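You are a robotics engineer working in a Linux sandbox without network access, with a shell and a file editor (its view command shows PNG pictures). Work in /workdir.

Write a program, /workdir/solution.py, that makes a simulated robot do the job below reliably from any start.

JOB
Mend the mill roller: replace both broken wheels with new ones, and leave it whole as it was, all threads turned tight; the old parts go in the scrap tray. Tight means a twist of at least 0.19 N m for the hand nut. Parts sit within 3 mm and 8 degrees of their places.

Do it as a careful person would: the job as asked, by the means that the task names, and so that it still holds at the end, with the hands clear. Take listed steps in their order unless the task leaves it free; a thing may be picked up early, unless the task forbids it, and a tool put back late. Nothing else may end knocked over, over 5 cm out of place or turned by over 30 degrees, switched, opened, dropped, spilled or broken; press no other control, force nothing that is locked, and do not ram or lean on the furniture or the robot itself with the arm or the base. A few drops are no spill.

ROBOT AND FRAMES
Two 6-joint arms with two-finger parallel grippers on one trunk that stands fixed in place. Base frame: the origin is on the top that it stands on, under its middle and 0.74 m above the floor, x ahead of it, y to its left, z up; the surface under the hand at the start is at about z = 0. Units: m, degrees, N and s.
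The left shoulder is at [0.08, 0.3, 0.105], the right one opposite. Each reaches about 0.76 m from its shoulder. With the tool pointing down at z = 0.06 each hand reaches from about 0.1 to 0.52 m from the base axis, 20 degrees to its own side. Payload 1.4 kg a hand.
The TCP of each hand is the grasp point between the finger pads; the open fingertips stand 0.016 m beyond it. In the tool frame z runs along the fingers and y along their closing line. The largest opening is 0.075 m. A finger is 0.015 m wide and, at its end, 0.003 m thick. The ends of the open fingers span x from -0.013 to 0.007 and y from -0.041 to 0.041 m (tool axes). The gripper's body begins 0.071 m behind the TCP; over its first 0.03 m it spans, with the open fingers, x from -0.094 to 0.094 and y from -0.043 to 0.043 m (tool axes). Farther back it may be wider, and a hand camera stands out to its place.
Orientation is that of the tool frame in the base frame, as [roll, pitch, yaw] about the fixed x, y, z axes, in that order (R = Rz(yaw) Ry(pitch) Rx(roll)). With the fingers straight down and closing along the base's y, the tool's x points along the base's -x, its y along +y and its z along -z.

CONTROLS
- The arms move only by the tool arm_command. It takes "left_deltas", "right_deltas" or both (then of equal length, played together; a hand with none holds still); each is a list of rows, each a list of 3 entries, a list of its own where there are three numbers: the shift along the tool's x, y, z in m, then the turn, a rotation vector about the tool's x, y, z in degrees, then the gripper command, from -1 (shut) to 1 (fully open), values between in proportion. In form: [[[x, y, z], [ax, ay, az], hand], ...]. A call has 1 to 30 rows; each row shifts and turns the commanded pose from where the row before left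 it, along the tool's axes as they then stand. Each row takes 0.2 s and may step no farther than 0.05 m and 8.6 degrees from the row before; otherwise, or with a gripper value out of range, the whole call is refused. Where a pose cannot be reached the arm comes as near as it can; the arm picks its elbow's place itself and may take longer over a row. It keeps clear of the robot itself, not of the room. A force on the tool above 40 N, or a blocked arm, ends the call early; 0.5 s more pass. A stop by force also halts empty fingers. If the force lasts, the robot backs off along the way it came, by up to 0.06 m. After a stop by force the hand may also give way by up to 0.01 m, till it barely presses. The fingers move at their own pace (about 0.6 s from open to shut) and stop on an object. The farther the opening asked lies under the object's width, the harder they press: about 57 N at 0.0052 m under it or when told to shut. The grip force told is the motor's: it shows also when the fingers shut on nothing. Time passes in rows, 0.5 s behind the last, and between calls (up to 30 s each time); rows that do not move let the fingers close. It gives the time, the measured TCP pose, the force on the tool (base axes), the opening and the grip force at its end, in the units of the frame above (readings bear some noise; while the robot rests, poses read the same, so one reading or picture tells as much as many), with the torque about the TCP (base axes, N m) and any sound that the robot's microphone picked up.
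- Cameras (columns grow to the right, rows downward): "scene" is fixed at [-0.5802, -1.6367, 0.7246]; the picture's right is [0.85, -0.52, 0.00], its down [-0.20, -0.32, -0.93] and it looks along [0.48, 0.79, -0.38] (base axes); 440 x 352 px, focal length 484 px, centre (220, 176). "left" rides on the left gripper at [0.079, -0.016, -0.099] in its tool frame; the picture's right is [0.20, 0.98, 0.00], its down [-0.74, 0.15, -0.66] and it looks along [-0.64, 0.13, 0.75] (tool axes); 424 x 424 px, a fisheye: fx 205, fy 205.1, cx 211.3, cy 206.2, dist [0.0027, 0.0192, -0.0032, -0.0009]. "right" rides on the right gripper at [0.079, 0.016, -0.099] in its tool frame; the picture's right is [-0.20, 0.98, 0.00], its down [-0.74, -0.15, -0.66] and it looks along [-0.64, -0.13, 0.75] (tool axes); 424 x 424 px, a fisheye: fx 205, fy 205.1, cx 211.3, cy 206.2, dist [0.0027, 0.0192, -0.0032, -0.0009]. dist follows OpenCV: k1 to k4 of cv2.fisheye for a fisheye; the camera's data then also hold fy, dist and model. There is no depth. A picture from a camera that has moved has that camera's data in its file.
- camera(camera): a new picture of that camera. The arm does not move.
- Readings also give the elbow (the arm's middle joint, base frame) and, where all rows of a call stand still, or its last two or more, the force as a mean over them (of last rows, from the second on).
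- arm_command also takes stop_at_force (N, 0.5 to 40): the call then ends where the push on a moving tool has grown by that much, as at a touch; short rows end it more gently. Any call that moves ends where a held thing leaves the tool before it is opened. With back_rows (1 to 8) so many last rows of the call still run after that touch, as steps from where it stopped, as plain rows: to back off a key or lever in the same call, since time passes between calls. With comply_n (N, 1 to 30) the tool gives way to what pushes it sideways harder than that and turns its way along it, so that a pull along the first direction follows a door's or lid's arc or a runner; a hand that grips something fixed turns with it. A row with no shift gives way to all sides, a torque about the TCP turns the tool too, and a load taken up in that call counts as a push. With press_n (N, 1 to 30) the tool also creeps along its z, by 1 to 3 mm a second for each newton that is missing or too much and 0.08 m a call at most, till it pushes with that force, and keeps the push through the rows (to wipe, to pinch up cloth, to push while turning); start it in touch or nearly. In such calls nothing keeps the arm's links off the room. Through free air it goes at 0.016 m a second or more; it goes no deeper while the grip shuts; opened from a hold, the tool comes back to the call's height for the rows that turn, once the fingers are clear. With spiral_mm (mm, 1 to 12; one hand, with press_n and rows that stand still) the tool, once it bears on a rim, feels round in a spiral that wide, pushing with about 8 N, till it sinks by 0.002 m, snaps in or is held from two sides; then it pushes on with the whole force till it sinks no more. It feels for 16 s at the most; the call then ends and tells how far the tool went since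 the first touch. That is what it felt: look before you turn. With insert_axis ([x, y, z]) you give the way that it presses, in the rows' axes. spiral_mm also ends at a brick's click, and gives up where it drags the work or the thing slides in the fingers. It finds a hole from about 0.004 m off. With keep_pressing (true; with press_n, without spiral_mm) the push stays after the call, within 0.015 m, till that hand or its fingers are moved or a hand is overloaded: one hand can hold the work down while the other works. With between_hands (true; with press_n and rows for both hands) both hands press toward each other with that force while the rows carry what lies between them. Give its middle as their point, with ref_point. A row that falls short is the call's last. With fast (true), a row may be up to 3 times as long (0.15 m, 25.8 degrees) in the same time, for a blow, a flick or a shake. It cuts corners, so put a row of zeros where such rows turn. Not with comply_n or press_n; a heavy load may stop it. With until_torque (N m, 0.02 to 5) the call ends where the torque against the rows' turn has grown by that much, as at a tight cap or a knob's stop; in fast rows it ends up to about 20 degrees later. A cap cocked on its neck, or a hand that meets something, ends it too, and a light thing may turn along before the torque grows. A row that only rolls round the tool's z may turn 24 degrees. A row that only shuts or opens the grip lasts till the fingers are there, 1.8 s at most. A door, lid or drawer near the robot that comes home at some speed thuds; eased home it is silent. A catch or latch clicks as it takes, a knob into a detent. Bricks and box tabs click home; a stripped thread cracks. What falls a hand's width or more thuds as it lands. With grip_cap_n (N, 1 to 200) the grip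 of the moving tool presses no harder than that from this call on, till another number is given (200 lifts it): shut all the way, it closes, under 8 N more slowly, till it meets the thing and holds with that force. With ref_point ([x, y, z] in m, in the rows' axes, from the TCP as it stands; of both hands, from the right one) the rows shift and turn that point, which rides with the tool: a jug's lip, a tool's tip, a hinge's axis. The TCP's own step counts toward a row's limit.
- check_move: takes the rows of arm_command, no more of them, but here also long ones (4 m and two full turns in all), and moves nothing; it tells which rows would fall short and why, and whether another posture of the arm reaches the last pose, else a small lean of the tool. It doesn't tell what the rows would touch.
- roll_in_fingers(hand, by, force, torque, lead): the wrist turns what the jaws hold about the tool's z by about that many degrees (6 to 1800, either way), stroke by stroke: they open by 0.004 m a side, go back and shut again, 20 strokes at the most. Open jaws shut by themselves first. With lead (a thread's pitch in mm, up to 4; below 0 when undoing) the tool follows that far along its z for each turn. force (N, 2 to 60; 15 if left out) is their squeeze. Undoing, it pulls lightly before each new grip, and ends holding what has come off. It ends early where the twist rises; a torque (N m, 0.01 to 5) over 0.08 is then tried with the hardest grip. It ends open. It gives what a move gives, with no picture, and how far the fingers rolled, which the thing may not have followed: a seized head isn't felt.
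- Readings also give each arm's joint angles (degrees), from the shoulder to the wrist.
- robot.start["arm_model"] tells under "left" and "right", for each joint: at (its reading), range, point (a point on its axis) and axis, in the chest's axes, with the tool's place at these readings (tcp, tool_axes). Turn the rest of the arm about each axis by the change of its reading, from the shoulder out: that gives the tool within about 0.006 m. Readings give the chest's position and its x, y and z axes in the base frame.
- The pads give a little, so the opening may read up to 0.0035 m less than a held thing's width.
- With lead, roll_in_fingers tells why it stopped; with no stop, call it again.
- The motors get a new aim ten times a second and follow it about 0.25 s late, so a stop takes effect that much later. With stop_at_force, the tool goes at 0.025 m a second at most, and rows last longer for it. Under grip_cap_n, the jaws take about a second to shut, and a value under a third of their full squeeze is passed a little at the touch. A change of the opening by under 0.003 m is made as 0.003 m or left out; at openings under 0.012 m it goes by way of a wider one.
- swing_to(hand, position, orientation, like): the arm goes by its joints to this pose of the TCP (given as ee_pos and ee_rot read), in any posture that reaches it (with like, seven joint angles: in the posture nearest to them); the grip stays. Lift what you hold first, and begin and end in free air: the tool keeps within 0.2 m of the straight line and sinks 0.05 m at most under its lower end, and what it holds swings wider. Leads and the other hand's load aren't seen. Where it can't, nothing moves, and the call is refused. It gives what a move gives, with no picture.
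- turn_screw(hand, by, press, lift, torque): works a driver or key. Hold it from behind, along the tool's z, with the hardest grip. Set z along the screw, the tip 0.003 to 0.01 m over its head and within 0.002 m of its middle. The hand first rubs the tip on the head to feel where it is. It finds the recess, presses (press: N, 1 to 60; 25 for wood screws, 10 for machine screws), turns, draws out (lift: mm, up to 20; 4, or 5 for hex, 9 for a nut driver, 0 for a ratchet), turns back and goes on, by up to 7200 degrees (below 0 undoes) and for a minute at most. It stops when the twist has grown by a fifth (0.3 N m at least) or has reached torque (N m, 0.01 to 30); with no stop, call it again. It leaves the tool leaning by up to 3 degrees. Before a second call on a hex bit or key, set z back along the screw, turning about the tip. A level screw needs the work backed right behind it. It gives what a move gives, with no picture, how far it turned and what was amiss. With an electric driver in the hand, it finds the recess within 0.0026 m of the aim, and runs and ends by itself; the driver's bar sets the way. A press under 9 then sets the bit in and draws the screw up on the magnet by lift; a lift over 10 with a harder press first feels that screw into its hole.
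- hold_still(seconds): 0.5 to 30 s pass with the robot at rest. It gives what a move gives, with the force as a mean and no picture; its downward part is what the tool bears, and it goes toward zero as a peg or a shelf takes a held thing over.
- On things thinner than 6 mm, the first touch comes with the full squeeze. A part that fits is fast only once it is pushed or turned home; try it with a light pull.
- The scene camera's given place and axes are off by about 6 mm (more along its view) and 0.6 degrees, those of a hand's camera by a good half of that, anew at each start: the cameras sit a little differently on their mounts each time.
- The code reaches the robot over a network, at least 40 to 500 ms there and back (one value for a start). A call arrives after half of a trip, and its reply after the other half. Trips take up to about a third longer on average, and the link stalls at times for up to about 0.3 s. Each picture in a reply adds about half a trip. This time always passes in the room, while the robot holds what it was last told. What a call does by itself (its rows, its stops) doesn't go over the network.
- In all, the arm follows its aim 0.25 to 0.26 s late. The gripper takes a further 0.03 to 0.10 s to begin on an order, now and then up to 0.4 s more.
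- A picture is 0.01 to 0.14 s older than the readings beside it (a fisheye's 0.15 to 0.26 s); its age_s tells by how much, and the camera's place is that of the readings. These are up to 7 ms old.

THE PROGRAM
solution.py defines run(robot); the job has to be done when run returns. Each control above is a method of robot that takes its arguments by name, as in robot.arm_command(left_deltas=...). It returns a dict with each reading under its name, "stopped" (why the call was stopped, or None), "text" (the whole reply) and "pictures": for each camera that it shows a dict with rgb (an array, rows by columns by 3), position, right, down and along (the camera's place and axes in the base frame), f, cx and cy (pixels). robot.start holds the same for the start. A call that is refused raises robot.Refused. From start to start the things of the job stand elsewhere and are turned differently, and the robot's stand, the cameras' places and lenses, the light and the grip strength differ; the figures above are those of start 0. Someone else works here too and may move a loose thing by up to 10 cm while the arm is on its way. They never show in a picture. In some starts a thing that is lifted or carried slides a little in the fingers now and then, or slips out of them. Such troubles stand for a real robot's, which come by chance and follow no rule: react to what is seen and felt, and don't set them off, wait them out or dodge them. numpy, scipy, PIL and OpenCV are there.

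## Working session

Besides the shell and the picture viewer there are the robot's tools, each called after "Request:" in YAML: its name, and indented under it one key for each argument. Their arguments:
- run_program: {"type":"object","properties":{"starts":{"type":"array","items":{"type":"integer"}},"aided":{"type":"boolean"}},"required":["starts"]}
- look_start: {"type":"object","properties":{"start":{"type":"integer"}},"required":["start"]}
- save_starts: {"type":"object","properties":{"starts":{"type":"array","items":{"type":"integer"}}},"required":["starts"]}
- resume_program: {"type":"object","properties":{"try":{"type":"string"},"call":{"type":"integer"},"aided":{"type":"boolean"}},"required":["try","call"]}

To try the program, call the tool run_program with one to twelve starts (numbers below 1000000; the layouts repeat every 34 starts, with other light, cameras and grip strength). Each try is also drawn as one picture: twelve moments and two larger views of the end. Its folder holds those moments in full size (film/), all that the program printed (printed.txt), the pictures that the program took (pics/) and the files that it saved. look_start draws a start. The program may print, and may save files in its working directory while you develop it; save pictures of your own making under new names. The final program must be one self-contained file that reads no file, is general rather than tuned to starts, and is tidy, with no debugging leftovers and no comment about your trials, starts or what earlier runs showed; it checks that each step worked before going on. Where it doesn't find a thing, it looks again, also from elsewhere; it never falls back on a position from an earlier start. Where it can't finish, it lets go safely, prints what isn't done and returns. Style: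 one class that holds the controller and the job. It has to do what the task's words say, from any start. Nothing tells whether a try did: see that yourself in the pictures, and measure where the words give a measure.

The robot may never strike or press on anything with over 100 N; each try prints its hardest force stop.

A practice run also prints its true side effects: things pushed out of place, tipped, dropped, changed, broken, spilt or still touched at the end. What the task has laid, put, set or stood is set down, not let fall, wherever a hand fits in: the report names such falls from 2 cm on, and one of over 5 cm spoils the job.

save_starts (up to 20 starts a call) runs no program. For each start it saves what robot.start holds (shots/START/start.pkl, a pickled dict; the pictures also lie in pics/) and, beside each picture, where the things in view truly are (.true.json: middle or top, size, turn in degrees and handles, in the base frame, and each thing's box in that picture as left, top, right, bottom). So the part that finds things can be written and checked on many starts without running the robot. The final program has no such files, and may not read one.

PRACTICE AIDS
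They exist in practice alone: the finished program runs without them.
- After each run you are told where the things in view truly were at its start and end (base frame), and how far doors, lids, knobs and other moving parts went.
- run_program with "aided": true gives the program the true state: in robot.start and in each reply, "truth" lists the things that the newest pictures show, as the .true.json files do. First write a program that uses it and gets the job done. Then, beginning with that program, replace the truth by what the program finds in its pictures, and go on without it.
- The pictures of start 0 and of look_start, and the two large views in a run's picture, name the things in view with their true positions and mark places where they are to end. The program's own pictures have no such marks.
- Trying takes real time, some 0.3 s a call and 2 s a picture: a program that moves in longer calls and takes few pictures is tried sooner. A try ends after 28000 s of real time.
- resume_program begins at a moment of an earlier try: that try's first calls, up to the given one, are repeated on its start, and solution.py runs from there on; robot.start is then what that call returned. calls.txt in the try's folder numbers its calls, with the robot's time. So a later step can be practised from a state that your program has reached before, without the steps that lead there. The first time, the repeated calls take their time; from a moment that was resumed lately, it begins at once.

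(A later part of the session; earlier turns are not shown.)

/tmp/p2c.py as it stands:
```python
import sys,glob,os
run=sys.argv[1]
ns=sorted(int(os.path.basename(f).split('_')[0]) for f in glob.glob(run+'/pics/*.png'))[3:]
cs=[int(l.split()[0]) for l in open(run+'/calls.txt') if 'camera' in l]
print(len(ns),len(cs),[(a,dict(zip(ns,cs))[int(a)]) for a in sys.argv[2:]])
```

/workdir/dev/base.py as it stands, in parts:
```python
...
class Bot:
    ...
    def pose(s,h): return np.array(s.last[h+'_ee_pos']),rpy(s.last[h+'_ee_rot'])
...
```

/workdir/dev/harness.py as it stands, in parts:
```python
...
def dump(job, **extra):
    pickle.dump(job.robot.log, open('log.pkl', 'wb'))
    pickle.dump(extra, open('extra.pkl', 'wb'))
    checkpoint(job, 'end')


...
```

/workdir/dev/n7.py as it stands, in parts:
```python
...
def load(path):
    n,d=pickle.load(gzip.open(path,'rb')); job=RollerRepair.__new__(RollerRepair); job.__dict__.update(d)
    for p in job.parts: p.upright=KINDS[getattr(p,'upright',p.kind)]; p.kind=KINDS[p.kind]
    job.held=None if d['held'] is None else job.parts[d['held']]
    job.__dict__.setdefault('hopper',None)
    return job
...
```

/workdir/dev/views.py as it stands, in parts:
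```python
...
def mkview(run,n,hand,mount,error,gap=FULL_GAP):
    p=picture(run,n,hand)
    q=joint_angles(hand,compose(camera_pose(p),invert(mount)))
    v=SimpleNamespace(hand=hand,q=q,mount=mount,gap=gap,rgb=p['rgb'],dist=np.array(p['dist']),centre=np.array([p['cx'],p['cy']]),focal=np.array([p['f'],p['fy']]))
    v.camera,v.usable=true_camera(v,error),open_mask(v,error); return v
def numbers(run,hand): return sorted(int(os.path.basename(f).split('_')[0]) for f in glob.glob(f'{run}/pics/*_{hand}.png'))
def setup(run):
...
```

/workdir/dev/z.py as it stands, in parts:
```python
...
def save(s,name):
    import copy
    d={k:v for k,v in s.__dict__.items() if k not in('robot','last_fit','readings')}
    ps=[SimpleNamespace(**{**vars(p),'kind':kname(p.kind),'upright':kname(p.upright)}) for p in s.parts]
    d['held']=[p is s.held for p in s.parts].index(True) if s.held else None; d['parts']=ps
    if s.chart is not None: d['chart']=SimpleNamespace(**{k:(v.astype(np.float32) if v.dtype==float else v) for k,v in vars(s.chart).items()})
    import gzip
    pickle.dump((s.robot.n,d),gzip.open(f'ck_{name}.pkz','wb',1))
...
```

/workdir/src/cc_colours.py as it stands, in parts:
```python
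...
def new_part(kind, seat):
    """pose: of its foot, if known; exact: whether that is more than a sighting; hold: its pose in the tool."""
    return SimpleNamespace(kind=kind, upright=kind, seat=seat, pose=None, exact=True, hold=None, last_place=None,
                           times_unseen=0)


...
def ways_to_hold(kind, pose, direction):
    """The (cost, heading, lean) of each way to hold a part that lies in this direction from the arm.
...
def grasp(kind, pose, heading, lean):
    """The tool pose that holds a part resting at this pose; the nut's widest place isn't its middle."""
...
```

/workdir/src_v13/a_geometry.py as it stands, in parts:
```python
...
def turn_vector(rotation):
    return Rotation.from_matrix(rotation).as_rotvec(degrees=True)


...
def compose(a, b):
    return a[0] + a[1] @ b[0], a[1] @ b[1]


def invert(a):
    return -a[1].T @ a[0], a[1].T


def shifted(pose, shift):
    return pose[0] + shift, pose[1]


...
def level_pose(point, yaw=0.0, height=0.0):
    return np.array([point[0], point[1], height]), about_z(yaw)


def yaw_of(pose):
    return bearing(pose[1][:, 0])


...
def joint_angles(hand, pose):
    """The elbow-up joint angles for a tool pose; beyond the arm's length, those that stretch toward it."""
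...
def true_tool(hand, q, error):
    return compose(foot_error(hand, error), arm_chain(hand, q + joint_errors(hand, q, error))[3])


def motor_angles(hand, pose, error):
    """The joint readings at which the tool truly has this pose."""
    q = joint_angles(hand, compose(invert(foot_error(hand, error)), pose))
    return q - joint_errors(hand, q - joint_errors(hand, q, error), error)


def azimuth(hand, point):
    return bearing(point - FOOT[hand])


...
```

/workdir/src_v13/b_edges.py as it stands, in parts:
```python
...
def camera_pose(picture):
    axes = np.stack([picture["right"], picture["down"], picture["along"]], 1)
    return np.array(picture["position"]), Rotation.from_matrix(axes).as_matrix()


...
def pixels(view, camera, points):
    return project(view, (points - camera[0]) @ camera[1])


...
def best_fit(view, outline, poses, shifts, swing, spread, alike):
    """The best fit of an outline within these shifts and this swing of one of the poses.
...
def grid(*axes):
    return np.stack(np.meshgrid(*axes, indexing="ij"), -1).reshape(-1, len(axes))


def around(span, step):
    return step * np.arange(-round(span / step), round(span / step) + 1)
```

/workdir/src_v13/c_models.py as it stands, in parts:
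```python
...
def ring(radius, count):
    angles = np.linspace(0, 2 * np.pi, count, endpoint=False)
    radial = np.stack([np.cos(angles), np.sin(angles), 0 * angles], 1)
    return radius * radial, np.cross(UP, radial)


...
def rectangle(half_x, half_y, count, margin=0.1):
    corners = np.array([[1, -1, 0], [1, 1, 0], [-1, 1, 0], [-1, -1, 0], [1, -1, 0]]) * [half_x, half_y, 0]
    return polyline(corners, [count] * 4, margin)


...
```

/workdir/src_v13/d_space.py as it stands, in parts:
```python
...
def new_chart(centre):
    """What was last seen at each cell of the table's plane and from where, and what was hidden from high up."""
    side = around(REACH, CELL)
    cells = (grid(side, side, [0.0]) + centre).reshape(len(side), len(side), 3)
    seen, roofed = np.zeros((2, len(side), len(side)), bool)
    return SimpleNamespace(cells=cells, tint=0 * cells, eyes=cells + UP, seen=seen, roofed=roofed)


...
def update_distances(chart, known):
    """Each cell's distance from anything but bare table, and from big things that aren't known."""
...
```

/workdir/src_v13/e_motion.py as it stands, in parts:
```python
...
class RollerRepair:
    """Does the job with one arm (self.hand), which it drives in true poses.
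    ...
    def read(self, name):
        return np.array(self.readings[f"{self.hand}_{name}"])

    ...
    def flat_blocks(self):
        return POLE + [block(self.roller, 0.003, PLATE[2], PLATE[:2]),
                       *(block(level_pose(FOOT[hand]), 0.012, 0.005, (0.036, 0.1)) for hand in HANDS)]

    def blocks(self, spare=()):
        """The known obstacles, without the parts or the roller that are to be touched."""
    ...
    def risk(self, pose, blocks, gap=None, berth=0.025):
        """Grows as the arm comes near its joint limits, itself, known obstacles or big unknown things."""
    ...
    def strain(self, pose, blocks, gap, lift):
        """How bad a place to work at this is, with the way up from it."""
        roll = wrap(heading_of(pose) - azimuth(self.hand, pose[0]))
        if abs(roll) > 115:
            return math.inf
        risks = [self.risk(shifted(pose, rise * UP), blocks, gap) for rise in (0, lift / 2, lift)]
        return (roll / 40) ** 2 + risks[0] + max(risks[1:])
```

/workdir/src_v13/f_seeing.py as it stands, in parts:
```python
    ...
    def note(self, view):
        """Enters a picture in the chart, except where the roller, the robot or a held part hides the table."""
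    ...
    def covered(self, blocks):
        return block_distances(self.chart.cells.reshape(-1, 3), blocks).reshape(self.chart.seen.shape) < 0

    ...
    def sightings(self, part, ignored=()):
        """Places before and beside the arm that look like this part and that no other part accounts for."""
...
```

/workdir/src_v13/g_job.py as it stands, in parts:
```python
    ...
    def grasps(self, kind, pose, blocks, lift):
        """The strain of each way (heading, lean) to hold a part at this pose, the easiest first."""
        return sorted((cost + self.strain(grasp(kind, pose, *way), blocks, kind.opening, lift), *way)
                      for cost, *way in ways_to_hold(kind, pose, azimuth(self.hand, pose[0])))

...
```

```bash
cd /workdir && cat > dev/draw.py <<'E'
from PIL import ImageDraw
def crop(view, centre, half=50, zoom=5):
    x,y=int(centre[0]),int(centre[1])
    im=Image.fromarray(view.rgb).crop((x-half,y-half,x+half,y+half)).resize((2*half*zoom,)*2,Image.BICUBIC)
    return SimpleNamespace(im=im,o=np.array([x-half,y-half]),z=zoom,view=view)
def dots(c, uv, colour, r=1.5):
    d=ImageDraw.Draw(c.im)
    for p in (uv-c.o+0.5)*c.z: d.ellipse((p[0]-r,p[1]-r,p[0]+r,p[1]+r),fill=colour)
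def draw(c, outline, pose, colour):
    local=compose(invert(pose),c.view.camera)
    dots(c,pixels(c.view,local,outline(local[0]).points),colour)
def label(c,t): ImageDraw.Draw(c.im).text((3,3),t,fill=(0,0,255))
def sheet(cs, cols=3, path='pics/m.png'):
    s=cs[0].im.size[0]; im=Image.new('RGB',(min(cols,len(cs))*s,(len(cs)+cols-1)//cols*s))
    for i,c in enumerate(cs): im.paste(c.im,(i%cols*s,i//cols*s))
    im.save(path)
E
cat > /tmp/a.py <<'E'
exec(open('/workdir/dev/views.py').read()); exec(open('/workdir/dev/draw.py').read())
np.set_printoptions(precision=1, suppress=True, linewidth=170)
run='runs/085_start102002'; S=setup(run)
cs=[]; hold=None
for n in (356,358,370,372,424):
    v=mkview(run,n,S.hand,S.mount,S.error,0.0285)
    t=true_tool(S.hand,v.q,S.error)
    if n in (356,424): hold=compose(invert(t),level_pose(S.roller[0],yaw_of(S.roller),HOVER))
    shifts = grid(around(7 * MM, 1.2 * MM), [0], around(7 * MM, 1.2 * MM)) @ hold[1]
    poses = [shifted(compose(t, hold), -drop * UP) for drop in (0, 0.45 * RING.height)]
    fit=best_fit(v,RING.close_outline,poses,shifts,6,(2,2,2,2,2,3),(0,))
    c=crop(v,(210,175)); draw(c,RING.close_outline,poses[0],(0,0,255)); draw(c,RING.close_outline,fit.pose,(255,0,0))
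    dots(c,pixels(v,v.camera,S.roller[0]+ring(0.005,20)[0]+STUD_TOP*UP),(0,255,0))
    dots(c,pixels(v,v.camera,S.roller[0]+rectangle(.008,.008,6)[0]@S.roller[1].T+SHAFT_TOP*UP),(0,255,0)); cs.append(c)
    new=compose(invert(t),fit.pose)
    print(n,fit.good,round(fit.share,2),'hold',hold[0]/MM,'->',new[0]/MM,turn_vector(new[1]@hold[1].T),(fit.pose[0]-poses[0][0])/MM)
    if n!=358: hold=new
sheet(cs)
E
python3 /tmp/a.py
```

```text
356 44 0.68 hold [ 0.5 -0.5 24.5] -> [-0.1  1.  26.4] [-2.9  5.6 -4. ] [ 1.9  0.3 -1.6]
358 46 0.72 hold [-0.1  1.  26.4] -> [ 2.   0.8 23.2] [-0.   1.6  1.3] [-2.3  2.3  2. ]
370 44 0.64 hold [-0.1  1.  26.4] -> [-4.3  2.  36. ] [-2.   4.2 -3.9] [ 6.1 -5.2 -6.8]
372 39 0.54 hold [-4.3  2.  36. ] -> [-7.7  3.  43.3] [-1.4  3.  -3.9] [ 5.1 -4.3 -4.6]
424 55 0.89 hold [ 1.4  0.5 20.5] -> [ 3.4  0.4 19.8] [-0.   0.8 -1. ] [-1.4  1.6  0.1]
```

View /workdir/pics/m.png

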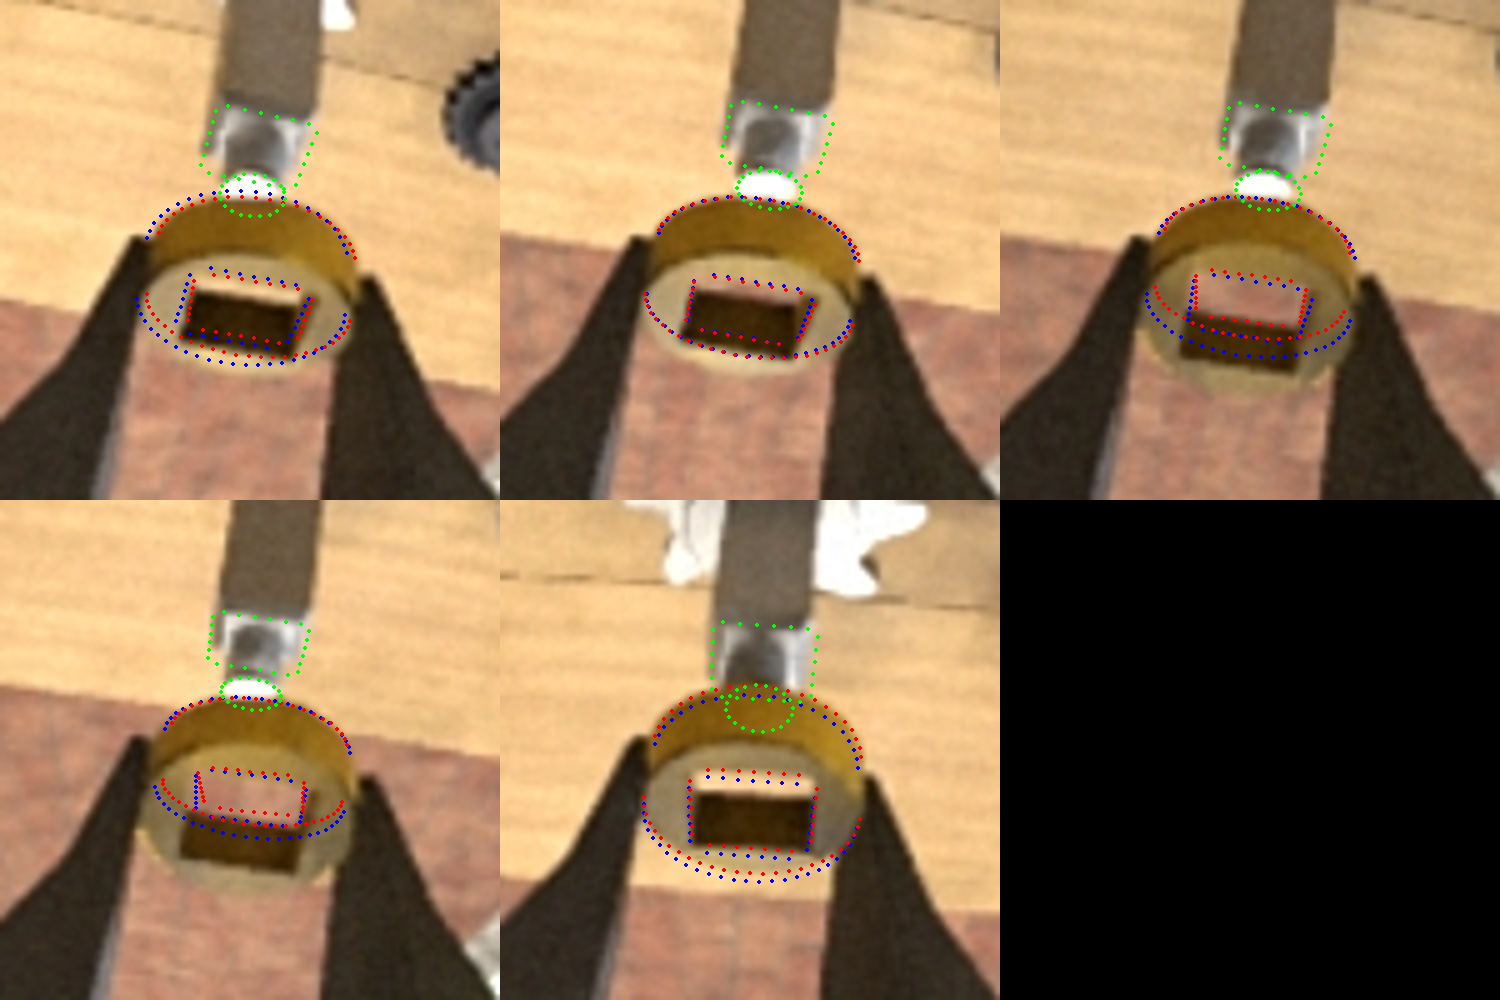

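```bash
cd /workdir && for d in runs/0[4-8]*; do n=$(ls $d/pics 2>/dev/null | wc -l); [ $n -gt 150 ] && echo $d; done > /tmp/full_runs.txt; wc -l /tmp/full_runs.txt; cut -c6-8 /tmp/full_runs.txt | uniq -c | tr '\n' ' '; ls /tmp/cal_* | wc -l; df -h /workdir | tail -1
cat > /tmp/cal_all.py <<'E'
import os; os.environ['OMP_NUM_THREADS']=os.environ['OPENBLAS_NUM_THREADS']='1'
exec(open('/workdir/dev/views.py').read())
from multiprocessing import Pool
def one(run):
    try:
        S=setup(run); out=[]
        for n in numbers(run,S.hand):
            p=json.load(open(f'{run}/pics/{n:03d}_{S.hand}.json'))
            t=true_tool(S.hand,joint_angles(S.hand,compose(camera_pose(p),invert(S.mount))),S.error)
            out.append((n,t))
        return run,out
    except Exception as e: return run,None
runs=open('/tmp/full_runs.txt').read().split()[-110:]
with Pool(2) as P: R=dict(P.map(one,runs,1))
pickle.dump(R,open('/tmp/tools.pkl','wb')); print(sum(v is not None for v in R.values()),len(R))
E
time python3 /tmp/cal_all.py
```

```text
82 /tmp/full_runs.txt
      1 042       1 043       1 051       6 059      12 060      12 061      12 062       1 063      12 069       1 078      11 081      12 085 4
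/dev/vda        252G   13G   69G  16% /
78 82
real	1m25.109s
user	2m39.620s
sys	0m2.758s
```

```bash
cd /workdir && cat src/d_space.py; python3 /tmp/p2c.py runs/085_start68032; ls runs/085_start68032/pics | grep png | tail -70 | tr '\n' ' '
```

```text
# ---------------------------------------------------------------- the chart of the table top

CELL = 0.004
REACH = 0.68
# A lower camera may see the table under an overhanging thing.
HIGH_UP = 0.28


def new_chart(centre):
    """What was last seen at each cell of the table's plane and from where, and what was hidden from high up."""
    side = around(REACH, CELL)
    cells = (grid(side, side, [0.0]) + centre).reshape(len(side), len(side), 3)
    seen, roofed = np.zeros((2, len(side), len(side)), bool)
    return SimpleNamespace(cells=cells, tint=0 * cells, eyes=cells + UP, seen=seen, roofed=roofed)


def chart_value(chart, layer, points):
    index = np.rint((points[..., :2] - chart.cells[0, 0, :2]) / CELL).astype(int).clip(0, len(layer) - 1)
    return layer[index[..., 0], index[..., 1]]


def lifted_cells(chart, where, height):
    """Where the things that were seen at these cells lie, if they are this high."""
    cells, eyes = chart.cells[where], chart.eyes[where]
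    return cells + (eyes - cells) * height / eyes[..., 2:]


def disc(radius):
    return (np.linalg.norm(grid(*[around(radius, CELL)] * 2), axis=1) <= radius).reshape(-1, len(around(radius, CELL)))


def note_view(chart, view, wood, hiders):
    """Enters a picture; hiders are the upright cylinders (centre, radius, bottom, top) in the way."""
    eye = view.camera[0]
    shown = np.linalg.norm(chart.cells - eye, axis=-1) < 2.5 * eye[2]
    shown[shown] = within(view.usable, pixels(view, view.camera, chart.cells[shown]))
    for centre, *size in hiders:
        shown[shown] = ~behind(eye, chart.cells[shown], *size, centre[:2])
    chart.tint[shown] = sample(tints(view, wood), pixels(view, view.camera, chart.cells[shown]))
    chart.eyes[shown] = eye
    chart.seen |= shown
    if eye[2] > HIGH_UP:
        chart.roofed[shown] = ~is_table(chart.tint[shown]) & ~is_red(chart.tint[shown])


def update_distances(chart, known):
    """Each cell's distance from anything but bare table, and from big things that aren't known."""
    other = ndimage.binary_opening(chart.seen & ~is_table(chart.tint), np.ones((2, 2)))
    chart.bare = CELL * ndimage.distance_transform_edt(chart.seen & ~other)
    strange = (other & ~is_red(chart.tint) | ndimage.binary_opening(chart.roofed, np.ones((2, 2)))) & ~known
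    core = CELL * ndimage.distance_transform_edt(strange) > 0.04
    big = ndimage.binary_dilation(core, np.ones((3, 3)), 18, strange)
    chart.open = CELL * ndimage.distance_transform_edt(~big) if big.any() else np.ones(big.shape)


def patches(chart, kind, known):
    """The places where the chart shows a lone patch of this part's colour and size, the likeliest first."""
    counted = chart.seen & (~known | is_blue(chart.tint) | is_yellow(chart.tint))
    inner, margin, outer = (disc(kind.radius + more) for more in (0, 0.018, 0.034))
    outer &= ~np.pad(margin, (len(outer) - len(margin)) // 2)

    def share(mask, kernel, least):
        hits, total = (cv2.filter2D(layer.astype(np.float32), -1, kernel.astype(np.float32))
                       for layer in (counted & mask, counted))
        return hits / np.maximum(total, least * kernel.sum())

    background = share(is_table(chart.tint) | is_red(chart.tint), outer, 0.3)
    score = cv2.GaussianBlur(share(kind.colour(chart.tint), inner, 0.7) + background - 1, (0, 0), 1)
    peaks = (score == ndimage.maximum_filter(score, 13)) & (score > 0.25) & (chart.open > 0)
    return list(lifted_cells(chart, peaks, 0.6 * kind.height)[np.argsort(-score[peaks])])


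def tray_pose(chart):
    labels, count = ndimage.label(ndimage.binary_opening(chart.seen & is_red(chart.tint), np.ones((2, 2))))
    for label in range(1, count + 1):
        if (labels == label).sum() * CELL ** 2 > 0.01:
            foot, rim = (cv2.convexHull((lifted_cells(chart, labels == label, height)[:, :2] / MM).astype(np.float32))
                         for height in (0, TRAY[2]))
            middle, size, yaw = cv2.minAreaRect(cv2.intersectConvexConvex(foot, rim)[1])
            if np.abs(MM * np.sort(size)[::-1] - 2 * np.array(TRAY[:2])).max() < 0.02:
                return level_pose(MM * np.array(middle), yaw + 90 * (size[0] < size[1]))
    return None


def hopper_pose(views, wood, centre):
    """The hopper has the table's colour; it is known by its rim, a square brighter than all around it."""
    side, near = around(0.95, 2 * CELL), around(0.22, 2 * CELL)
    cells = (grid(side, side, [HOPPER[1]]) + centre).reshape(len(side), len(side), 3)
    spots = [pixels(view, view.camera, cells) for view in views]
    shown = np.array([within(view.usable, uv) for view, uv in zip(views, spots)])[..., None]
    tint = (shown * [sample(tints(view, wood), uv) for view, uv in zip(views, spots)]).sum(0) / shown.sum(0).clip(1)
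    wooden = (np.abs(tint[..., :2]).max(-1) < 0.2) & (tint[..., 2] > -0.6) & shown.any((0, -1))
    bright = (tint[..., 2] - np.abs(tint[..., 1])).clip(-1, 0.5)
    best = 0.14, None
    for yaw in range(0, 90, 4):
        beyond = [(grid(near, near, [0]) @ about_z(yaw + quarter))[:, 0].reshape(len(near), -1) - HOPPER[0]
                  for quarter in range(0, 360, 90)]
        steps = [-np.sign(beyond[k]) * (np.abs(beyond[k]) < 0.025) * (np.maximum(beyond[k - 1], beyond[k - 3]) < -0.02)
                 for k in range(4)]
        inside = np.max(beyond, 0) < -0.01
        score = (np.min([cv2.filter2D(bright, -1, 2 * step / np.abs(step).sum()) for step in steps], 0)
                 - 2 * cv2.filter2D(1.0 - wooden, -1, inside / inside.sum()))
        if score.max() > best[0]:
            best = score.max(), level_pose(cells.reshape(-1, 3)[score.argmax()], yaw)
    return best[1]


# ---------------------------------------------------------------- room for the arm

# Spheres (x, y, z, radius in mm, tool axes) that cover a shut finger and the rest of the hand.
FINGER_SPHERES = MM * np.array([[4, 2, 14, 2], [-4, 2, 14, 2], [2, 3, 2, 4], [-14, 2, 2, 3], [0, 4, -12, 6],
                                [-26, 3, -12, 4], [-2, 8, -28, 8], [-38, 4, -26, 5], [-4, 14, -48, 11],
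                                [-28, 8, -48, 11], [-50, 4, -44, 8], [-4, 14, -64, 11]])
BODY_SPHERES = MM * np.array([*([x, y, -86, 18] for x in (-79, -50, -20, 10, 35) for y in (-28, 0, 28)),
                              [-44, 0, -125, 45], [-44, 0, -170, 45], [45, 0, -125, 20], [72, 0, -150, 30]])
# The robot keeps the line of its upper arm out of a sphere round the right hand's camera and one round
# each shut finger's drive, and the line of its foot out of one round each finger.
CAMERA_ZONE, DRIVE_ZONE, FINGER_ZONE = MM * np.array([[73, 20, -146, 78], [-9, 7, -59, 71], [-6, -2, -15, 66]])
FOOT_LINE = MM * np.linspace([0, -68, 39], [0, 68, 39], 9)
CAMERA_RADIUS = 0.022
LINK_RADIUS = 0.04
WRIST_MOTOR = np.array([0.068, 0.0, -0.068])
# How far an unknown thing may overhang its foot, by height; none stands higher than the last one.
OVERHANG = ((0.0, 0.14, 0.16, 0.2, 0.27, 0.3), (0.0, 0.07, 0.07, 0.0, 0.0, -0.1))


def link_points(hand, q):
    """The middles of the spheres that cover the arm's links and the motor that juts out from its wrist."""
    shoulder, elbow, wrist, _ = arm_chain(hand, q)
    motor = wrist + about_z(INWARD[hand] * q[0]) @ about_y(q[1] + q[2] + q[3] - 180) @ WRIST_MOTOR
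    return np.array([*np.linspace(shoulder, elbow, 5)[3:], *np.linspace(elbow, wrist, 4)[1:], motor])


def own_clearance(hand, q, gap):
    """How far the hand is from where the robot would stop it, to keep it clear of its own arm."""
    shoulder, elbow, _, (tcp, axes) = arm_chain(hand, q)
    upper_arm = np.linspace(shoulder, elbow, 14)
    pairs = [(CAMERA_ZONE * [1, INWARD[hand], 1, 1], upper_arm)]
    pairs += [((zone + [0, gap / 2, 0, 0]) * [1, side, 1, 1], line) for side in (-1, 1)
              for zone, line in ((DRIVE_ZONE, upper_arm), (FINGER_ZONE, FOOT[hand] + FOOT_LINE))]
    return min(np.linalg.norm(tcp + axes @ zone[:3] - line, axis=1).min() - zone[3] for zone, line in pairs)


def edge_risk(point):
    """Grows toward the table's edge, at which the robot stands; what falls there may roll off."""
    return (max(0, 0.22 - point[0]) / 0.06) ** 2


def block(pose, radius, top, half=(0.0, 0.0)):
    """An upright box with rounded corners that stands on the table."""
    return [*pose[0][:2], *pose[1][:2, 0], *half, radius, top]


def tray_walls(tray):
    return [block(compose(tray, level_pose(side * np.array(middle))), 0.002, TRAY[2], half) for side in (-1, 1)
            for middle, half in (((TRAY[0] - 0.002, 0), (0, TRAY[1])), ((0, TRAY[1] - 0.002), (TRAY[0], 0)))]


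def block_distances(points, blocks):
    """The distance of each point from the nearest of the blocks."""
    x, y, cosine, sine, half_x, half_y, radius, top = np.array(blocks).T
    dx, dy = points[:, :1] - x, points[:, 1:2] - y
    aside = np.hypot(np.maximum(np.abs(cosine * dx + sine * dy) - half_x, 0),
                     np.maximum(np.abs(cosine * dy - sine * dx) - half_y, 0)) - radius
    above = points[:, 2:] - top
    return np.where((aside > 0) & (above > 0), np.hypot(aside, above), np.maximum(aside, above)).min(1)


POLE = [block(level_pose((0, 0)), 0.052, 0.06), block(level_pose((0, 0)), 0.045, 0.11),
        block(level_pose((-0.07, 0)), 0.025, 1.0, (0.065, 0))]
189 189 []
529_right.png 531_right.png 533_right.png 535_right.png 538_right.png 540_right.png 542_right.png 544_right.png 546_right.png 548_right.png 550_right.png 552_right.png 554_right.png 556_right.png 560_right.png 563_right.png 565_right.png 567_right.png 569_right.png 571_right.png 573_right.png 575_right.png 577_right.png 579_right.png 581_right.png 583_right.png 585_right.png 587_right.png 592_right.png 594_right.png 596_right.png 598_right.png 600_right.png 602_right.png 604_right.png 606_right.png 608_right.png 610_right.png 612_right.png 614_right.png 616_right.png 618_right.png 623_right.png 625_right.png 627_right.png 629_right.png 631_right.png 633_right.png 635_right.png 637_right.png 639_right.png 641_right.png 643_right.png 645_right.png 647_right.png 649_right.png 654_right.png 656_right.png 658_right.png 660_right.png 662_right.png 664_right.png 666_right.png 668_right.png 670_right.png 672_right.png 674_right.png 676_right.png 678_right.png 680_right.png 
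```

View /workdir/runs/085_start68032/film.png

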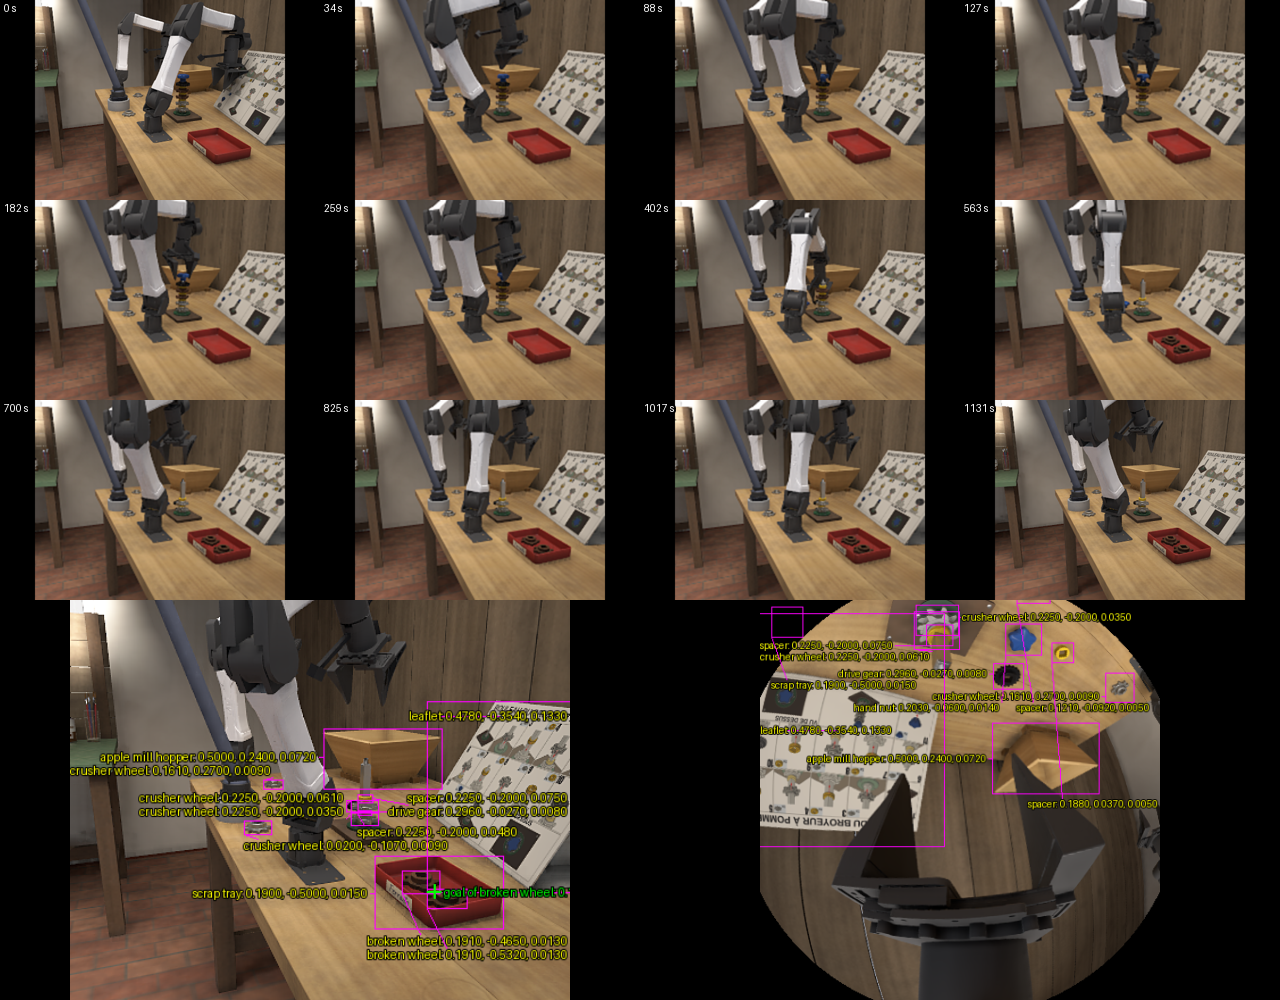

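```bash
cd /workdir && cat > dev/reach.py <<'E'
exec(open('/workdir/dev/views.py').read())
np.set_printoptions(precision=1, suppress=True, linewidth=190)
def fake(S):
    job=RollerRepair.__new__(RollerRepair)
    job.hand=S.hand; job.arms={S.hand:SimpleNamespace(gap=FULL_GAP,mount=S.mount,error=S.error)}
    job.roller=S.roller; job.tray=job.hopper=job.held=None; job.wood=S.wood; job.chart=new_chart(FOOT[S.hand])
    job.parts=[]; job.barred=[]; job.mirages=[]; job.readings={f'{S.hand}_finger_gap':0.04}
    update_distances(job.chart,job.covered(job.flat_blocks()))
    return job
E
cat > /tmp/a.py <<'E'
exec(open('/workdir/dev/reach.py').read())
run='runs/085_start68032'; S=setup(run); job=fake(S); print(S.roller[0]/MM,S.error)
for n in numbers(run,'right')[-29:]:
    job.note(mkview(run,n,S.hand,S.mount,S.error))
part=new_part(NEW_WHEEL,0.08)
print([p/MM for p in job.sightings(part)])
for place in [p for p in job.sightings(part) if p[1]>0.2]:
  for z in (0.012,0):
    pose=level_pose(place,0,z)
    print(job.grasps(NEW_WHEEL,pose,job.blocks(),LIFT)[:3])
    for lean in range(20,75,5):
        g=grasp(NEW_WHEEL,pose,azimuth('right',place),lean)
        print(lean,[round(job.risk(shifted(g,r*UP),job.blocks(),NEW_WHEEL.opening),1) for r in (0,.03,.06)],motor_angles('right',g,S.error),motor_angles('right',shifted(g,.06*UP),S.error))
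E
python3 /tmp/a.py
```

```text
[ 220.4 -197.5    0. ] [-0.   0.5 -0.6 -0.1 -0.7  3.1 -0.  -0.1  0.6  0.1 -1.3 -7.1  1.1  3.7 -0.4  0.1  0.3  0.6 -0.1 -0.2  0.1]
[array([155.1, 260.7,  10.2]), array([  16.4, -106.8,   10.2])]
[(np.float64(2114.610450094281), np.float64(126.0), 40), (np.float64(2213.5379557575457), np.float64(120.0), 40), (np.float64(2344.212253733525), np.float64(114.0), 40)]
20 [inf, inf, inf] [79.9 68.5 13.2 74.9 89.3 -3.1] [79.7 62.7 13.3 80.8 89.2 -3.2]
25 [np.float64(1951.2), inf, inf] [79.9 58.9 32.2 60.4 89.3 -3. ] [79.7 62.1 13.2 76.3 89.2 -3.1]
30 [np.float64(1951.0), np.float64(1951.0), np.float64(1952.2)] [79.9 49.1 52.1 45.3 89.3 -2.9] [79.7 52.8 31.6 62.2 89.2 -3. ]
35 [np.float64(1849.4), np.float64(1849.4), np.float64(1849.4)] [79.9 43.1 65.  33.5 89.3 -2.8] [79.7 42.8 51.8 47.  89.2 -2.9]
40 [np.float64(1667.3), np.float64(1667.3), np.float64(1667.3)] [79.9 38.5 75.4 22.7 89.4 -2.6] [79.7 36.7 64.7 35.2 89.3 -2.8]
45 [np.float64(1446.0), np.float64(1446.0), np.float64(1446.0)] [79.9 35.  84.2 12.4 89.4 -2.5] [79.7 32.  75.1 24.5 89.3 -2.6]
50 [np.float64(1234.3), np.float64(1234.3), np.float64(1234.3)] [79.9 32.4 91.9  2.4 89.5 -2.4] [79.7 28.4 84.  14.3 89.3 -2.5]
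55 [np.float64(1076.5), np.float64(1076.5), np.float64(1076.5)] [79.9 30.6 98.8 -7.7 89.6 -2.3] [79.7 25.6 91.8  4.2 89.4 -2.4]
60 [np.float64(1219.4), np.float64(1044.7), np.float64(1044.7)] [ 79.9  29.7 104.8 -17.7  89.7  -2.2] [79.7 23.7 98.8 -5.7 89.5 -2.3]
65 [np.float64(1710.5), np.float64(1043.3), np.float64(1043.3)] [ 79.9  29.6 110.1 -27.8  89.8  -2.1] [ 79.8  22.6 104.9 -15.8  89.6  -2.2]
70 [np.float64(2474.0), np.float64(1071.1), np.float64(1041.9)] [ 80.   30.3 114.6 -38.   89.9  -2. ] [ 79.8  22.3 110.3 -25.9  89.7  -2.1]
[(np.float64(2114.522394580391), np.float64(126.0), 40), (np.float64(2213.5379557575457), np.float64(120.0), 40), (np.float64(2344.212253733525), np.float64(114.0), 40)]
20 [inf, inf, inf] [79.9 69.7 13.2 73.7 89.3 -3.1] [79.8 63.8 13.3 79.7 89.3 -3.2]
25 [np.float64(1950.3), inf, inf] [79.9 57.9 36.8 56.8 89.3 -3. ] [79.8 63.3 13.2 75.2 89.2 -3.1]
30 [np.float64(1951.0), np.float64(1951.0), np.float64(1951.0)] [79.9 49.3 54.6 42.7 89.3 -2.8] [79.7 51.1 37.6 57.9 89.2 -3. ]
35 [np.float64(1849.4), np.float64(1849.4), np.float64(1849.4)] [79.9 43.5 66.9 31.1 89.4 -2.7] [79.7 42.5 55.  44.  89.3 -2.9]
40 [np.float64(1667.3), np.float64(1667.3), np.float64(1667.3)] [79.9 39.2 76.9 20.4 89.4 -2.6] [79.7 36.8 67.3 32.6 89.3 -2.7]
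45 [np.float64(1446.0), np.float64(1446.0), np.float64(1446.0)] [79.9 35.9 85.5 10.2 89.4 -2.5] [79.7 32.4 77.2 22.  89.3 -2.6]
50 [np.float64(1234.3), np.float64(1234.3), np.float64(1234.3)] [79.9 33.5 93.1  0.1 89.5 -2.4] [79.7 29.  85.9 11.8 89.4 -2.5]
55 [np.float64(1222.6), np.float64(1076.5), np.float64(1076.5)] [ 79.9  31.9  99.8 -10.   89.6  -2.3] [79.8 26.4 93.5  1.8 89.4 -2.4]
60 [np.float64(1718.9), np.float64(1044.7), np.float64(1044.7)] [ 79.9  31.1 105.6 -20.   89.7  -2.2] [ 79.8  24.7 100.2  -8.2  89.5  -2.3]
65 [np.float64(2497.1), np.float64(1076.1), np.float64(1043.3)] [ 80.   31.2 110.7 -30.2  89.8  -2.1] [ 79.8  23.8 106.2 -18.2  89.6  -2.1]
70 [np.float64(3544.3), np.float64(1414.1), np.float64(1041.9)] [ 80.   32.2 115.  -40.4  89.9  -2. ] [ 79.8  23.8 111.4 -28.4  89.7  -2. ]
```

```bash
cd /workdir && ls shots | tr '\n' ' '; ls dev; cat src/cd_calibration.py; cat > /tmp/a.py <<'E'
exec(open('/workdir/dev/reach.py').read())
R=pickle.load(open('/tmp/tools.pkl','rb'))
seen={}
for run in R:
    if R[run] is None: continue
    k=int(run.split('start')[1])%34
    seen[k]=run
out={}
for k,run in sorted(seen.items()):
    S=setup(run); job=fake(S)
    for n,t in R[run][2:19]:
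        if t[0][2]>0.215: job.note(mkview(run,n,S.hand,S.mount,S.error))
    ps=job.sightings(new_part(NEW_WHEEL,0.08))[:2]
    out[k]=(run,ps)
    print(k,S.hand,[(np.round(p[:2]/MM),round(np.linalg.norm(p-FOOT[S.hand]),2)) for p in ps])
pickle.dump(out,open('/tmp/wheels.pkl','wb'))
E
python3 /tmp/a.py | sed 's/array//g; s/np.float64//g'
```

```text
0 1 10 1000 109 11 12 13 14 143 15 16 17 177 18 19 2 20 2001 21 22 23 24 25 26 27 28 29 3 30 3002 31 32 33 34 36 4 4003 41 46 48 5 5004 51 54 56 58 6 6005 7006 8 8007 9 9008 ba0.py
ba1.py
ba2.py
ba3.py
ba4.py
ba5.py
ba6.py
base.py
c1.py
c2.py
c3.py
c4.py
cal0.pkl
cal12.pkl
cal18.pkl
cal25.pkl
cal32.pkl
cal41.pkl
chv.py
cmd.py
draw.py
drop.py
e1.py
e2.py
e3.py
ed.py
edge.py
exv.py
feas.py
fing.py
fing2.py
flip.py
g1.py
harness.py
hd.py
hv.py
k1.py
k2.py
kin.py
lag.py
lean.py
lg.py
lib.py
lint.py
m1.py
mont.py
n1.py
n2.py
n3.py
n4.pkl
n4.py
n5.pkl
n5.py
n7.py
n7b.py
n7c.py
off.py
oor.py
p1.py
p2.py
p3.py
r1.py
r2.py
r3.py
reach.py
rep.py
s1.py
s2.py
s3.py
s4.py
s5.py
s6.py
s7.py
s8.py
selfc.pkl
selfc2.pkl
selffit.py
selffit2.py
selffit3.py
selfx.pkl
sh.py
slide.py
st.py
t1.py
t7.py
t9.py
tr.sh
views.py
vis.py
vw.py
x1.py
x2.py
x3.py
x4.py
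x5.py
x6.py
x7.py
y1.py
z.py
z1.py
z2.py
z3.py


# ---------------------------------------------------------------- calibration

def seated_nuts(view, error):
    """Yields the poses of knobs that are seen at the height of the roller's hand nut."""
    camera, usable = true_camera(view, error), open_mask(view, error)
    blue = usable & is_blue(tints(view, wood_colour([view], error)))
    for contour in cv2.findContours(blue.astype(np.uint8), cv2.RETR_EXTERNAL, cv2.CHAIN_APPROX_NONE)[0]:
        rim = on_level(view, camera, contour[:, 0], NUT_SEAT + 0.022)
        middle, radius = cv2.minEnclosingCircle((rim[:, :2] / MM).astype(np.float32))
        if 16 < radius < 45 and len(rim) > 40:
            for height in (0, -0.02, 0.02):
                start = on_level(view, camera, pixels(view, camera, np.r_[MM * np.array(middle), NUT_SEAT + 0.022]),
                                 NUT_SEAT + 0.022 + height)
                pose = search_pose(view, camera, nut_outline, level_pose(start, 0, NUT_SEAT + height),
                                   MM * grid(around(9, 1.5), around(9, 1.5), around(7, 7)), around(36, 6), usable)
                fit = fit_pose(view, camera, nut_outline, pose, [5, 5, 10, 2, 2, 5], usable)
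                if fit.share > 0.6 and fit.good > 25:
                    yield fit.pose
                    break


def mount_error(views):
    """How the camera truly sits, from the open fingers, which stand alike in all the views."""
    view = SimpleNamespace(**{**vars(views[0]), "rgb": np.median([view.rgb for view in views], axis=0)})
    shifts = MM * grid(around(9, 1), around(9, 1), around(18, 3))
    seen = search_pose(view, view.mount, finger_outline, level_pose((0, 0)), shifts, [0], lens_mask(view))
    sight = (view, lambda x: true_mount(view, x), finger_outline, lens_mask(view))
    error = 0 * ERROR_SPREAD
    error[11:14] = -seen[0] / MM
    return fit_edges([sight], error, ERROR_SPREAD, (3, 2, 2), 0 * error).x, sight


def calibration(views):
    """The arm's errors and the poses of the roller and its nut, or None if the views don't bear them out."""
    error, finger_sight = mount_error(views)
    nut = next(seated_nuts(views[0], error), None)
    if nut is None:
        return None
    masks = [open_mask(view, error) for view in views]
    shifts = MM * grid(around(24, 4), around(24, 4), around(12, 12))
    stand = search_pose(views[0], true_camera(views[0], error), stand_outline, level_pose(nut[0]), shifts,
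                        around(88, 4), masks[0], blur=2)

    def stand_at(x):
        return nudged(levelled(stand, 0.0), np.r_[x[21:24], 0, 0, x[24]])

    def nut_at(x):
        return compose(stand_at(x), (MM * x[25:28] + NUT_SEAT * UP, about_z(x[28])))

    def sights(place, outline, count):
        return [(view, lambda x, view=view: compose(invert(place(x)), true_camera(view, x)), outline, mask)
                for view, mask in zip(views[:count], masks)]

    x = np.r_[error, 0, 0, stand[0][2] / MM, np.zeros(5)]
    offset = compose(invert(nut_at(x)), nut)
    x[25:] = *(offset[0] / MM), yaw_of(offset)
    prior = np.r_[np.zeros(28), x[28]]
    spread = np.r_[ERROR_SPREAD, 50, 50, 0.1, 10, 0.1, 0.1, 0.1, 10]
    for count, reaches in ((1, (6, 5, 3)), (4, (8, 6, 4)), (len(views), (8, 5, 3, 2))):
        fit = fit_edges([finger_sight, *sights(stand_at, stand_outline, count), *sights(nut_at, nut_outline, count)],
                        x, spread, reaches, prior)
        x = fit.x
    if min(fit.shares.get(tag, 0) for tag in ("plate", "flange", "nut")) < 0.6:
        return None
    return x[:21], levelled(stand_at(x), 0.0), levelled(nut_at(x), NUT_SEAT)
0 right [(([ 254., -335.]), (0.2)), (([341., -10.]), (0.4))]
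1 right [(([161., -48.]), (0.27)), (([294., -10.]), (0.37))]
2 left [(([243., -46.]), (0.39)), (([103.,  59.]), (0.24))]
3 right [(([ 107., -156.]), (0.15)), (([173.,  -9.]), (0.31))]
4 right [(([309.,  15.]), (0.4)), (([104., -86.]), (0.22))]
5 right [(([297., -19.]), (0.37)), (([305.,  73.]), (0.45))]
6 right [(([197., -37.]), (0.3)), (([293.,  25.]), (0.4))]
7 right [(([170., 199.]), (0.51)), (([ 66., -79.]), (0.22))]
8 right [(([ 375., -102.]), (0.37)), (([240., -79.]), (0.28))]
9 right [(([165.,  18.]), (0.34)), (([ 103., -152.]), (0.15))]
10 right [(([181., 201.]), (0.52)), (([100., -36.]), (0.27))]
11 right [(([ 49., 115.]), (0.41)), (([406., -94.]), (0.4))]
12 right [(([271.,  73.]), (0.43)), (([414.,  15.]), (0.47))]
13 right [(([263., 151.]), (0.49)), (([213., -19.]), (0.32))]
14 left [(([185.,   8.]), (0.32)), (([99., 59.]), (0.24))]
15 right [(([313.,  18.]), (0.41)), (([161., -75.]), (0.25))]
16 right [(([157., -56.]), (0.26)), (([ 130., -167.]), (0.15))]
17 left [(([273.,  35.]), (0.34)), (([169., -65.]), (0.38))]
18 right [(([ 130., -206.]), (0.12)), (([267., -37.]), (0.33))]
19 right [(([309., -21.]), (0.37)), (([173.,  22.]), (0.34))]
20 right [(([  65., -102.]), (0.2)), (([367.,   5.]), (0.43))]
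21 right [(([ 391., -218.]), (0.34)), (([252.,  33.]), (0.38))]
22 right [(([ 321., -110.]), (0.32)), (([ 92., -75.]), (0.23))]
23 right [(([123.,  68.]), (0.37)), (([274., -60.]), (0.32))]
24 right [(([  71., -171.]), (0.13)), (([236.,  62.]), (0.4))]
25 right [(([263., 187.]), (0.53)), (([188., -28.]), (0.3))]
26 right [(([138., 169.]), (0.48)), (([ 103., -144.]), (0.16))]
27 right [(([  18., -125.]), (0.18)), (([348.,  46.]), (0.45))]
28 right [(([163.,  12.]), (0.33)), (([260.,  39.]), (0.39))]
29 right [(([150.,  22.]), (0.33)), (([402., -18.]), (0.44))]
30 right [(([ 99., 107.]), (0.41)), (([355., -51.]), (0.39))]
31 right [(([406., -25.]), (0.44)), (([220., -48.]), (0.3))]
32 right [(([142., 188.]), (0.49)), (([  17., -105.]), (0.2))]
33 right [(([161.,  10.]), (0.33)), (([302., -79.]), (0.33))]
```

```bash
cd /workdir && cat > /tmp/map.py <<'E'
import os; os.environ['OMP_NUM_THREADS']=os.environ['OPENBLAS_NUM_THREADS']='1'
exec(open('/workdir/dev/reach.py').read())
from multiprocessing import Pool
S=setup('runs/085_start68032'); S.error=0*S.error; S.roller=level_pose((0.225,-0.2),90)
L=setup('runs/085_start102002'); L.error=0*L.error; L.roller=S.roller
jobs={'right':fake(S),'left':fake(L)}
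for j in jobs.values(): j.hopper=level_pose((0.5,0.24),-82)
if len(sys.argv)>1: exec(open(sys.argv[1]).read())
def cell(a):
    hand,x,y=a; job=jobs[hand]; pose=level_pose((x,y)); blocks=job.blocks(); best=math.inf
    for cost,h,l in sorted(ways_to_hold(NEW_WHEEL,pose,azimuth(hand,pose[0])),key=lambda w:w[0]+((w[1]-azimuth(hand,pose[0]))/40)**2):
        if round(h/6)%2: continue
        if cost>=best or best<30: break
        best=min(best,cost+job.strain(grasp(NEW_WHEEL,pose,h,l),blocks,NEW_WHEEL.opening,LIFT))
    return '.' if best<30 else 'o' if best<100 else 'x' if best<1000 else '#'
xs=np.arange(0.5,-0.01,-0.025); ys=np.arange(0.325,-0.351,-0.025)
with Pool(2) as P:
    M={h:np.array(P.map(cell,[(h,x,y) for x in xs for y in ys],8)).reshape(len(xs),-1) for h in jobs}
print('y from',ys[0],'to',ys[-1])
for i,x in enumerate(xs): print('%.3f'%x,' '.join(M['right'][i]),'  |  ',' '.join(M['left'][i]))
E
time python3 /tmp/map.py
```

```text
y from 0.325 to -0.3500000000000006
0.500 # # # # # # # # # # . . . . . . . . . . . . . . . . . .   |   # # # # # # # # # # o . . . . . . . . # # # # # # # # #
0.475 # # # # # # # # # # . . . . . . . . . . . . . . . . . .   |   # # # # # # # # # # o . . . . . . . . . # # # # # # # #
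0.450 # # # # # # # # # # . . . . . . . . . . . . . . . . . .   |   # # # # # # # # # # # . . . . . . . . . . # # # # # # #
0.425 # # # # # # # # # # . . . . . . . . . . . . . . . . . .   |   # # # # # # # # # # # . . . . . . . . . . . # # # # # #
0.400 # # # # # # # # # # . . . . . . . . . . . . . . . . . .   |   # # # # # # # # # # . . . . . . . . . . . . # # # # # #
0.375 # # # # # # # # # . . . . . . . . . . . . . . . . . . .   |   # # # # # # # # # . . . . . . . . . . . . . . # # # # #
0.350 # # # # # . . . . . . . . . . . . . . . . . . . . . . .   |   # # . . . . . . . . . . . . . . . . . . . . . . # # # #
0.325 # # # . . . . . . . . . . . . . . . . . . . . . . . . .   |   . . . . . . . . . . . . . . . . . . . . . . . . # # # #
0.300 # # . . . . . . . . . . . . . . . . . . . . . . . . . .   |   . . . . . . . . . . . . . . . . . . . . # # # # # # # #
0.275 # # . . . . . . . . . . . . . . . . . # # # # # . . . .   |   . . . . . . . . . . . . . . . . . . . # # # # # # # # #
0.250 # # . . . . . . . . . . . . . . . . o # # # # # o . . .   |   . . . . . . . . . . . . . . . . . . . # # # # # # # # #
0.225 # . . . . . . . . . . . . . . . . . o # # # # # o . . .   |   . . . . . . . . . . . . . . . . . . . # # # # # # # # #
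0.200 # . . . . . . . . . . . . . . . . . o # # # # # o . . .   |   . . . . . . . . . . . . . . . . . . . # # # # # # # # #
0.175 # # . . . . . . . . . . . . . . . . . # # # # # o . . .   |   . . . . . . . . . . . . . . . . . . . # # # # # # # # #
0.150 # # # . . . . . . . . . . . . . . . . . . . o o o o . .   |   . o . . . . . . . . . . . . . . . . . . o # # # # # # #
0.125 # # # # . . . . . . . . . . . . . . . . . . o o x # # o   |   # # x o . . . . . . . . . . . . . . . . . . . # # # # #
0.100 # # # # # . . . . . . . . . . . . . . . . o # # # # # #   |   # # # # # o . . . . . . . . . . . . . . . . # # # # # #
0.075 # # # # # . . . . . . . . . . . . . . . . # # # # # # #   |   # # # # # # . . . . . . . . . . . . . . . . # # # # # #
0.050 # # # # # # . . . . . o o # o . . . . . o # # # # # # #   |   # # # # # # o . . . . . o # o . . . . . . # # # # # # #
0.025 # # # # # # . . . . o # # # # o . . . . . o # # # # # #   |   # # # # # o . . . . . o # # # # o . . . . # # # # # # #
-0.000 # # # # # # o . . . # # # # # # . . . . . . o # # # # #   |   # # # # o . . . . . . # # # # # # . . . o # # # # # # #
real	0m59.089s
user	1m56.011s
sys	0m0.078s
```

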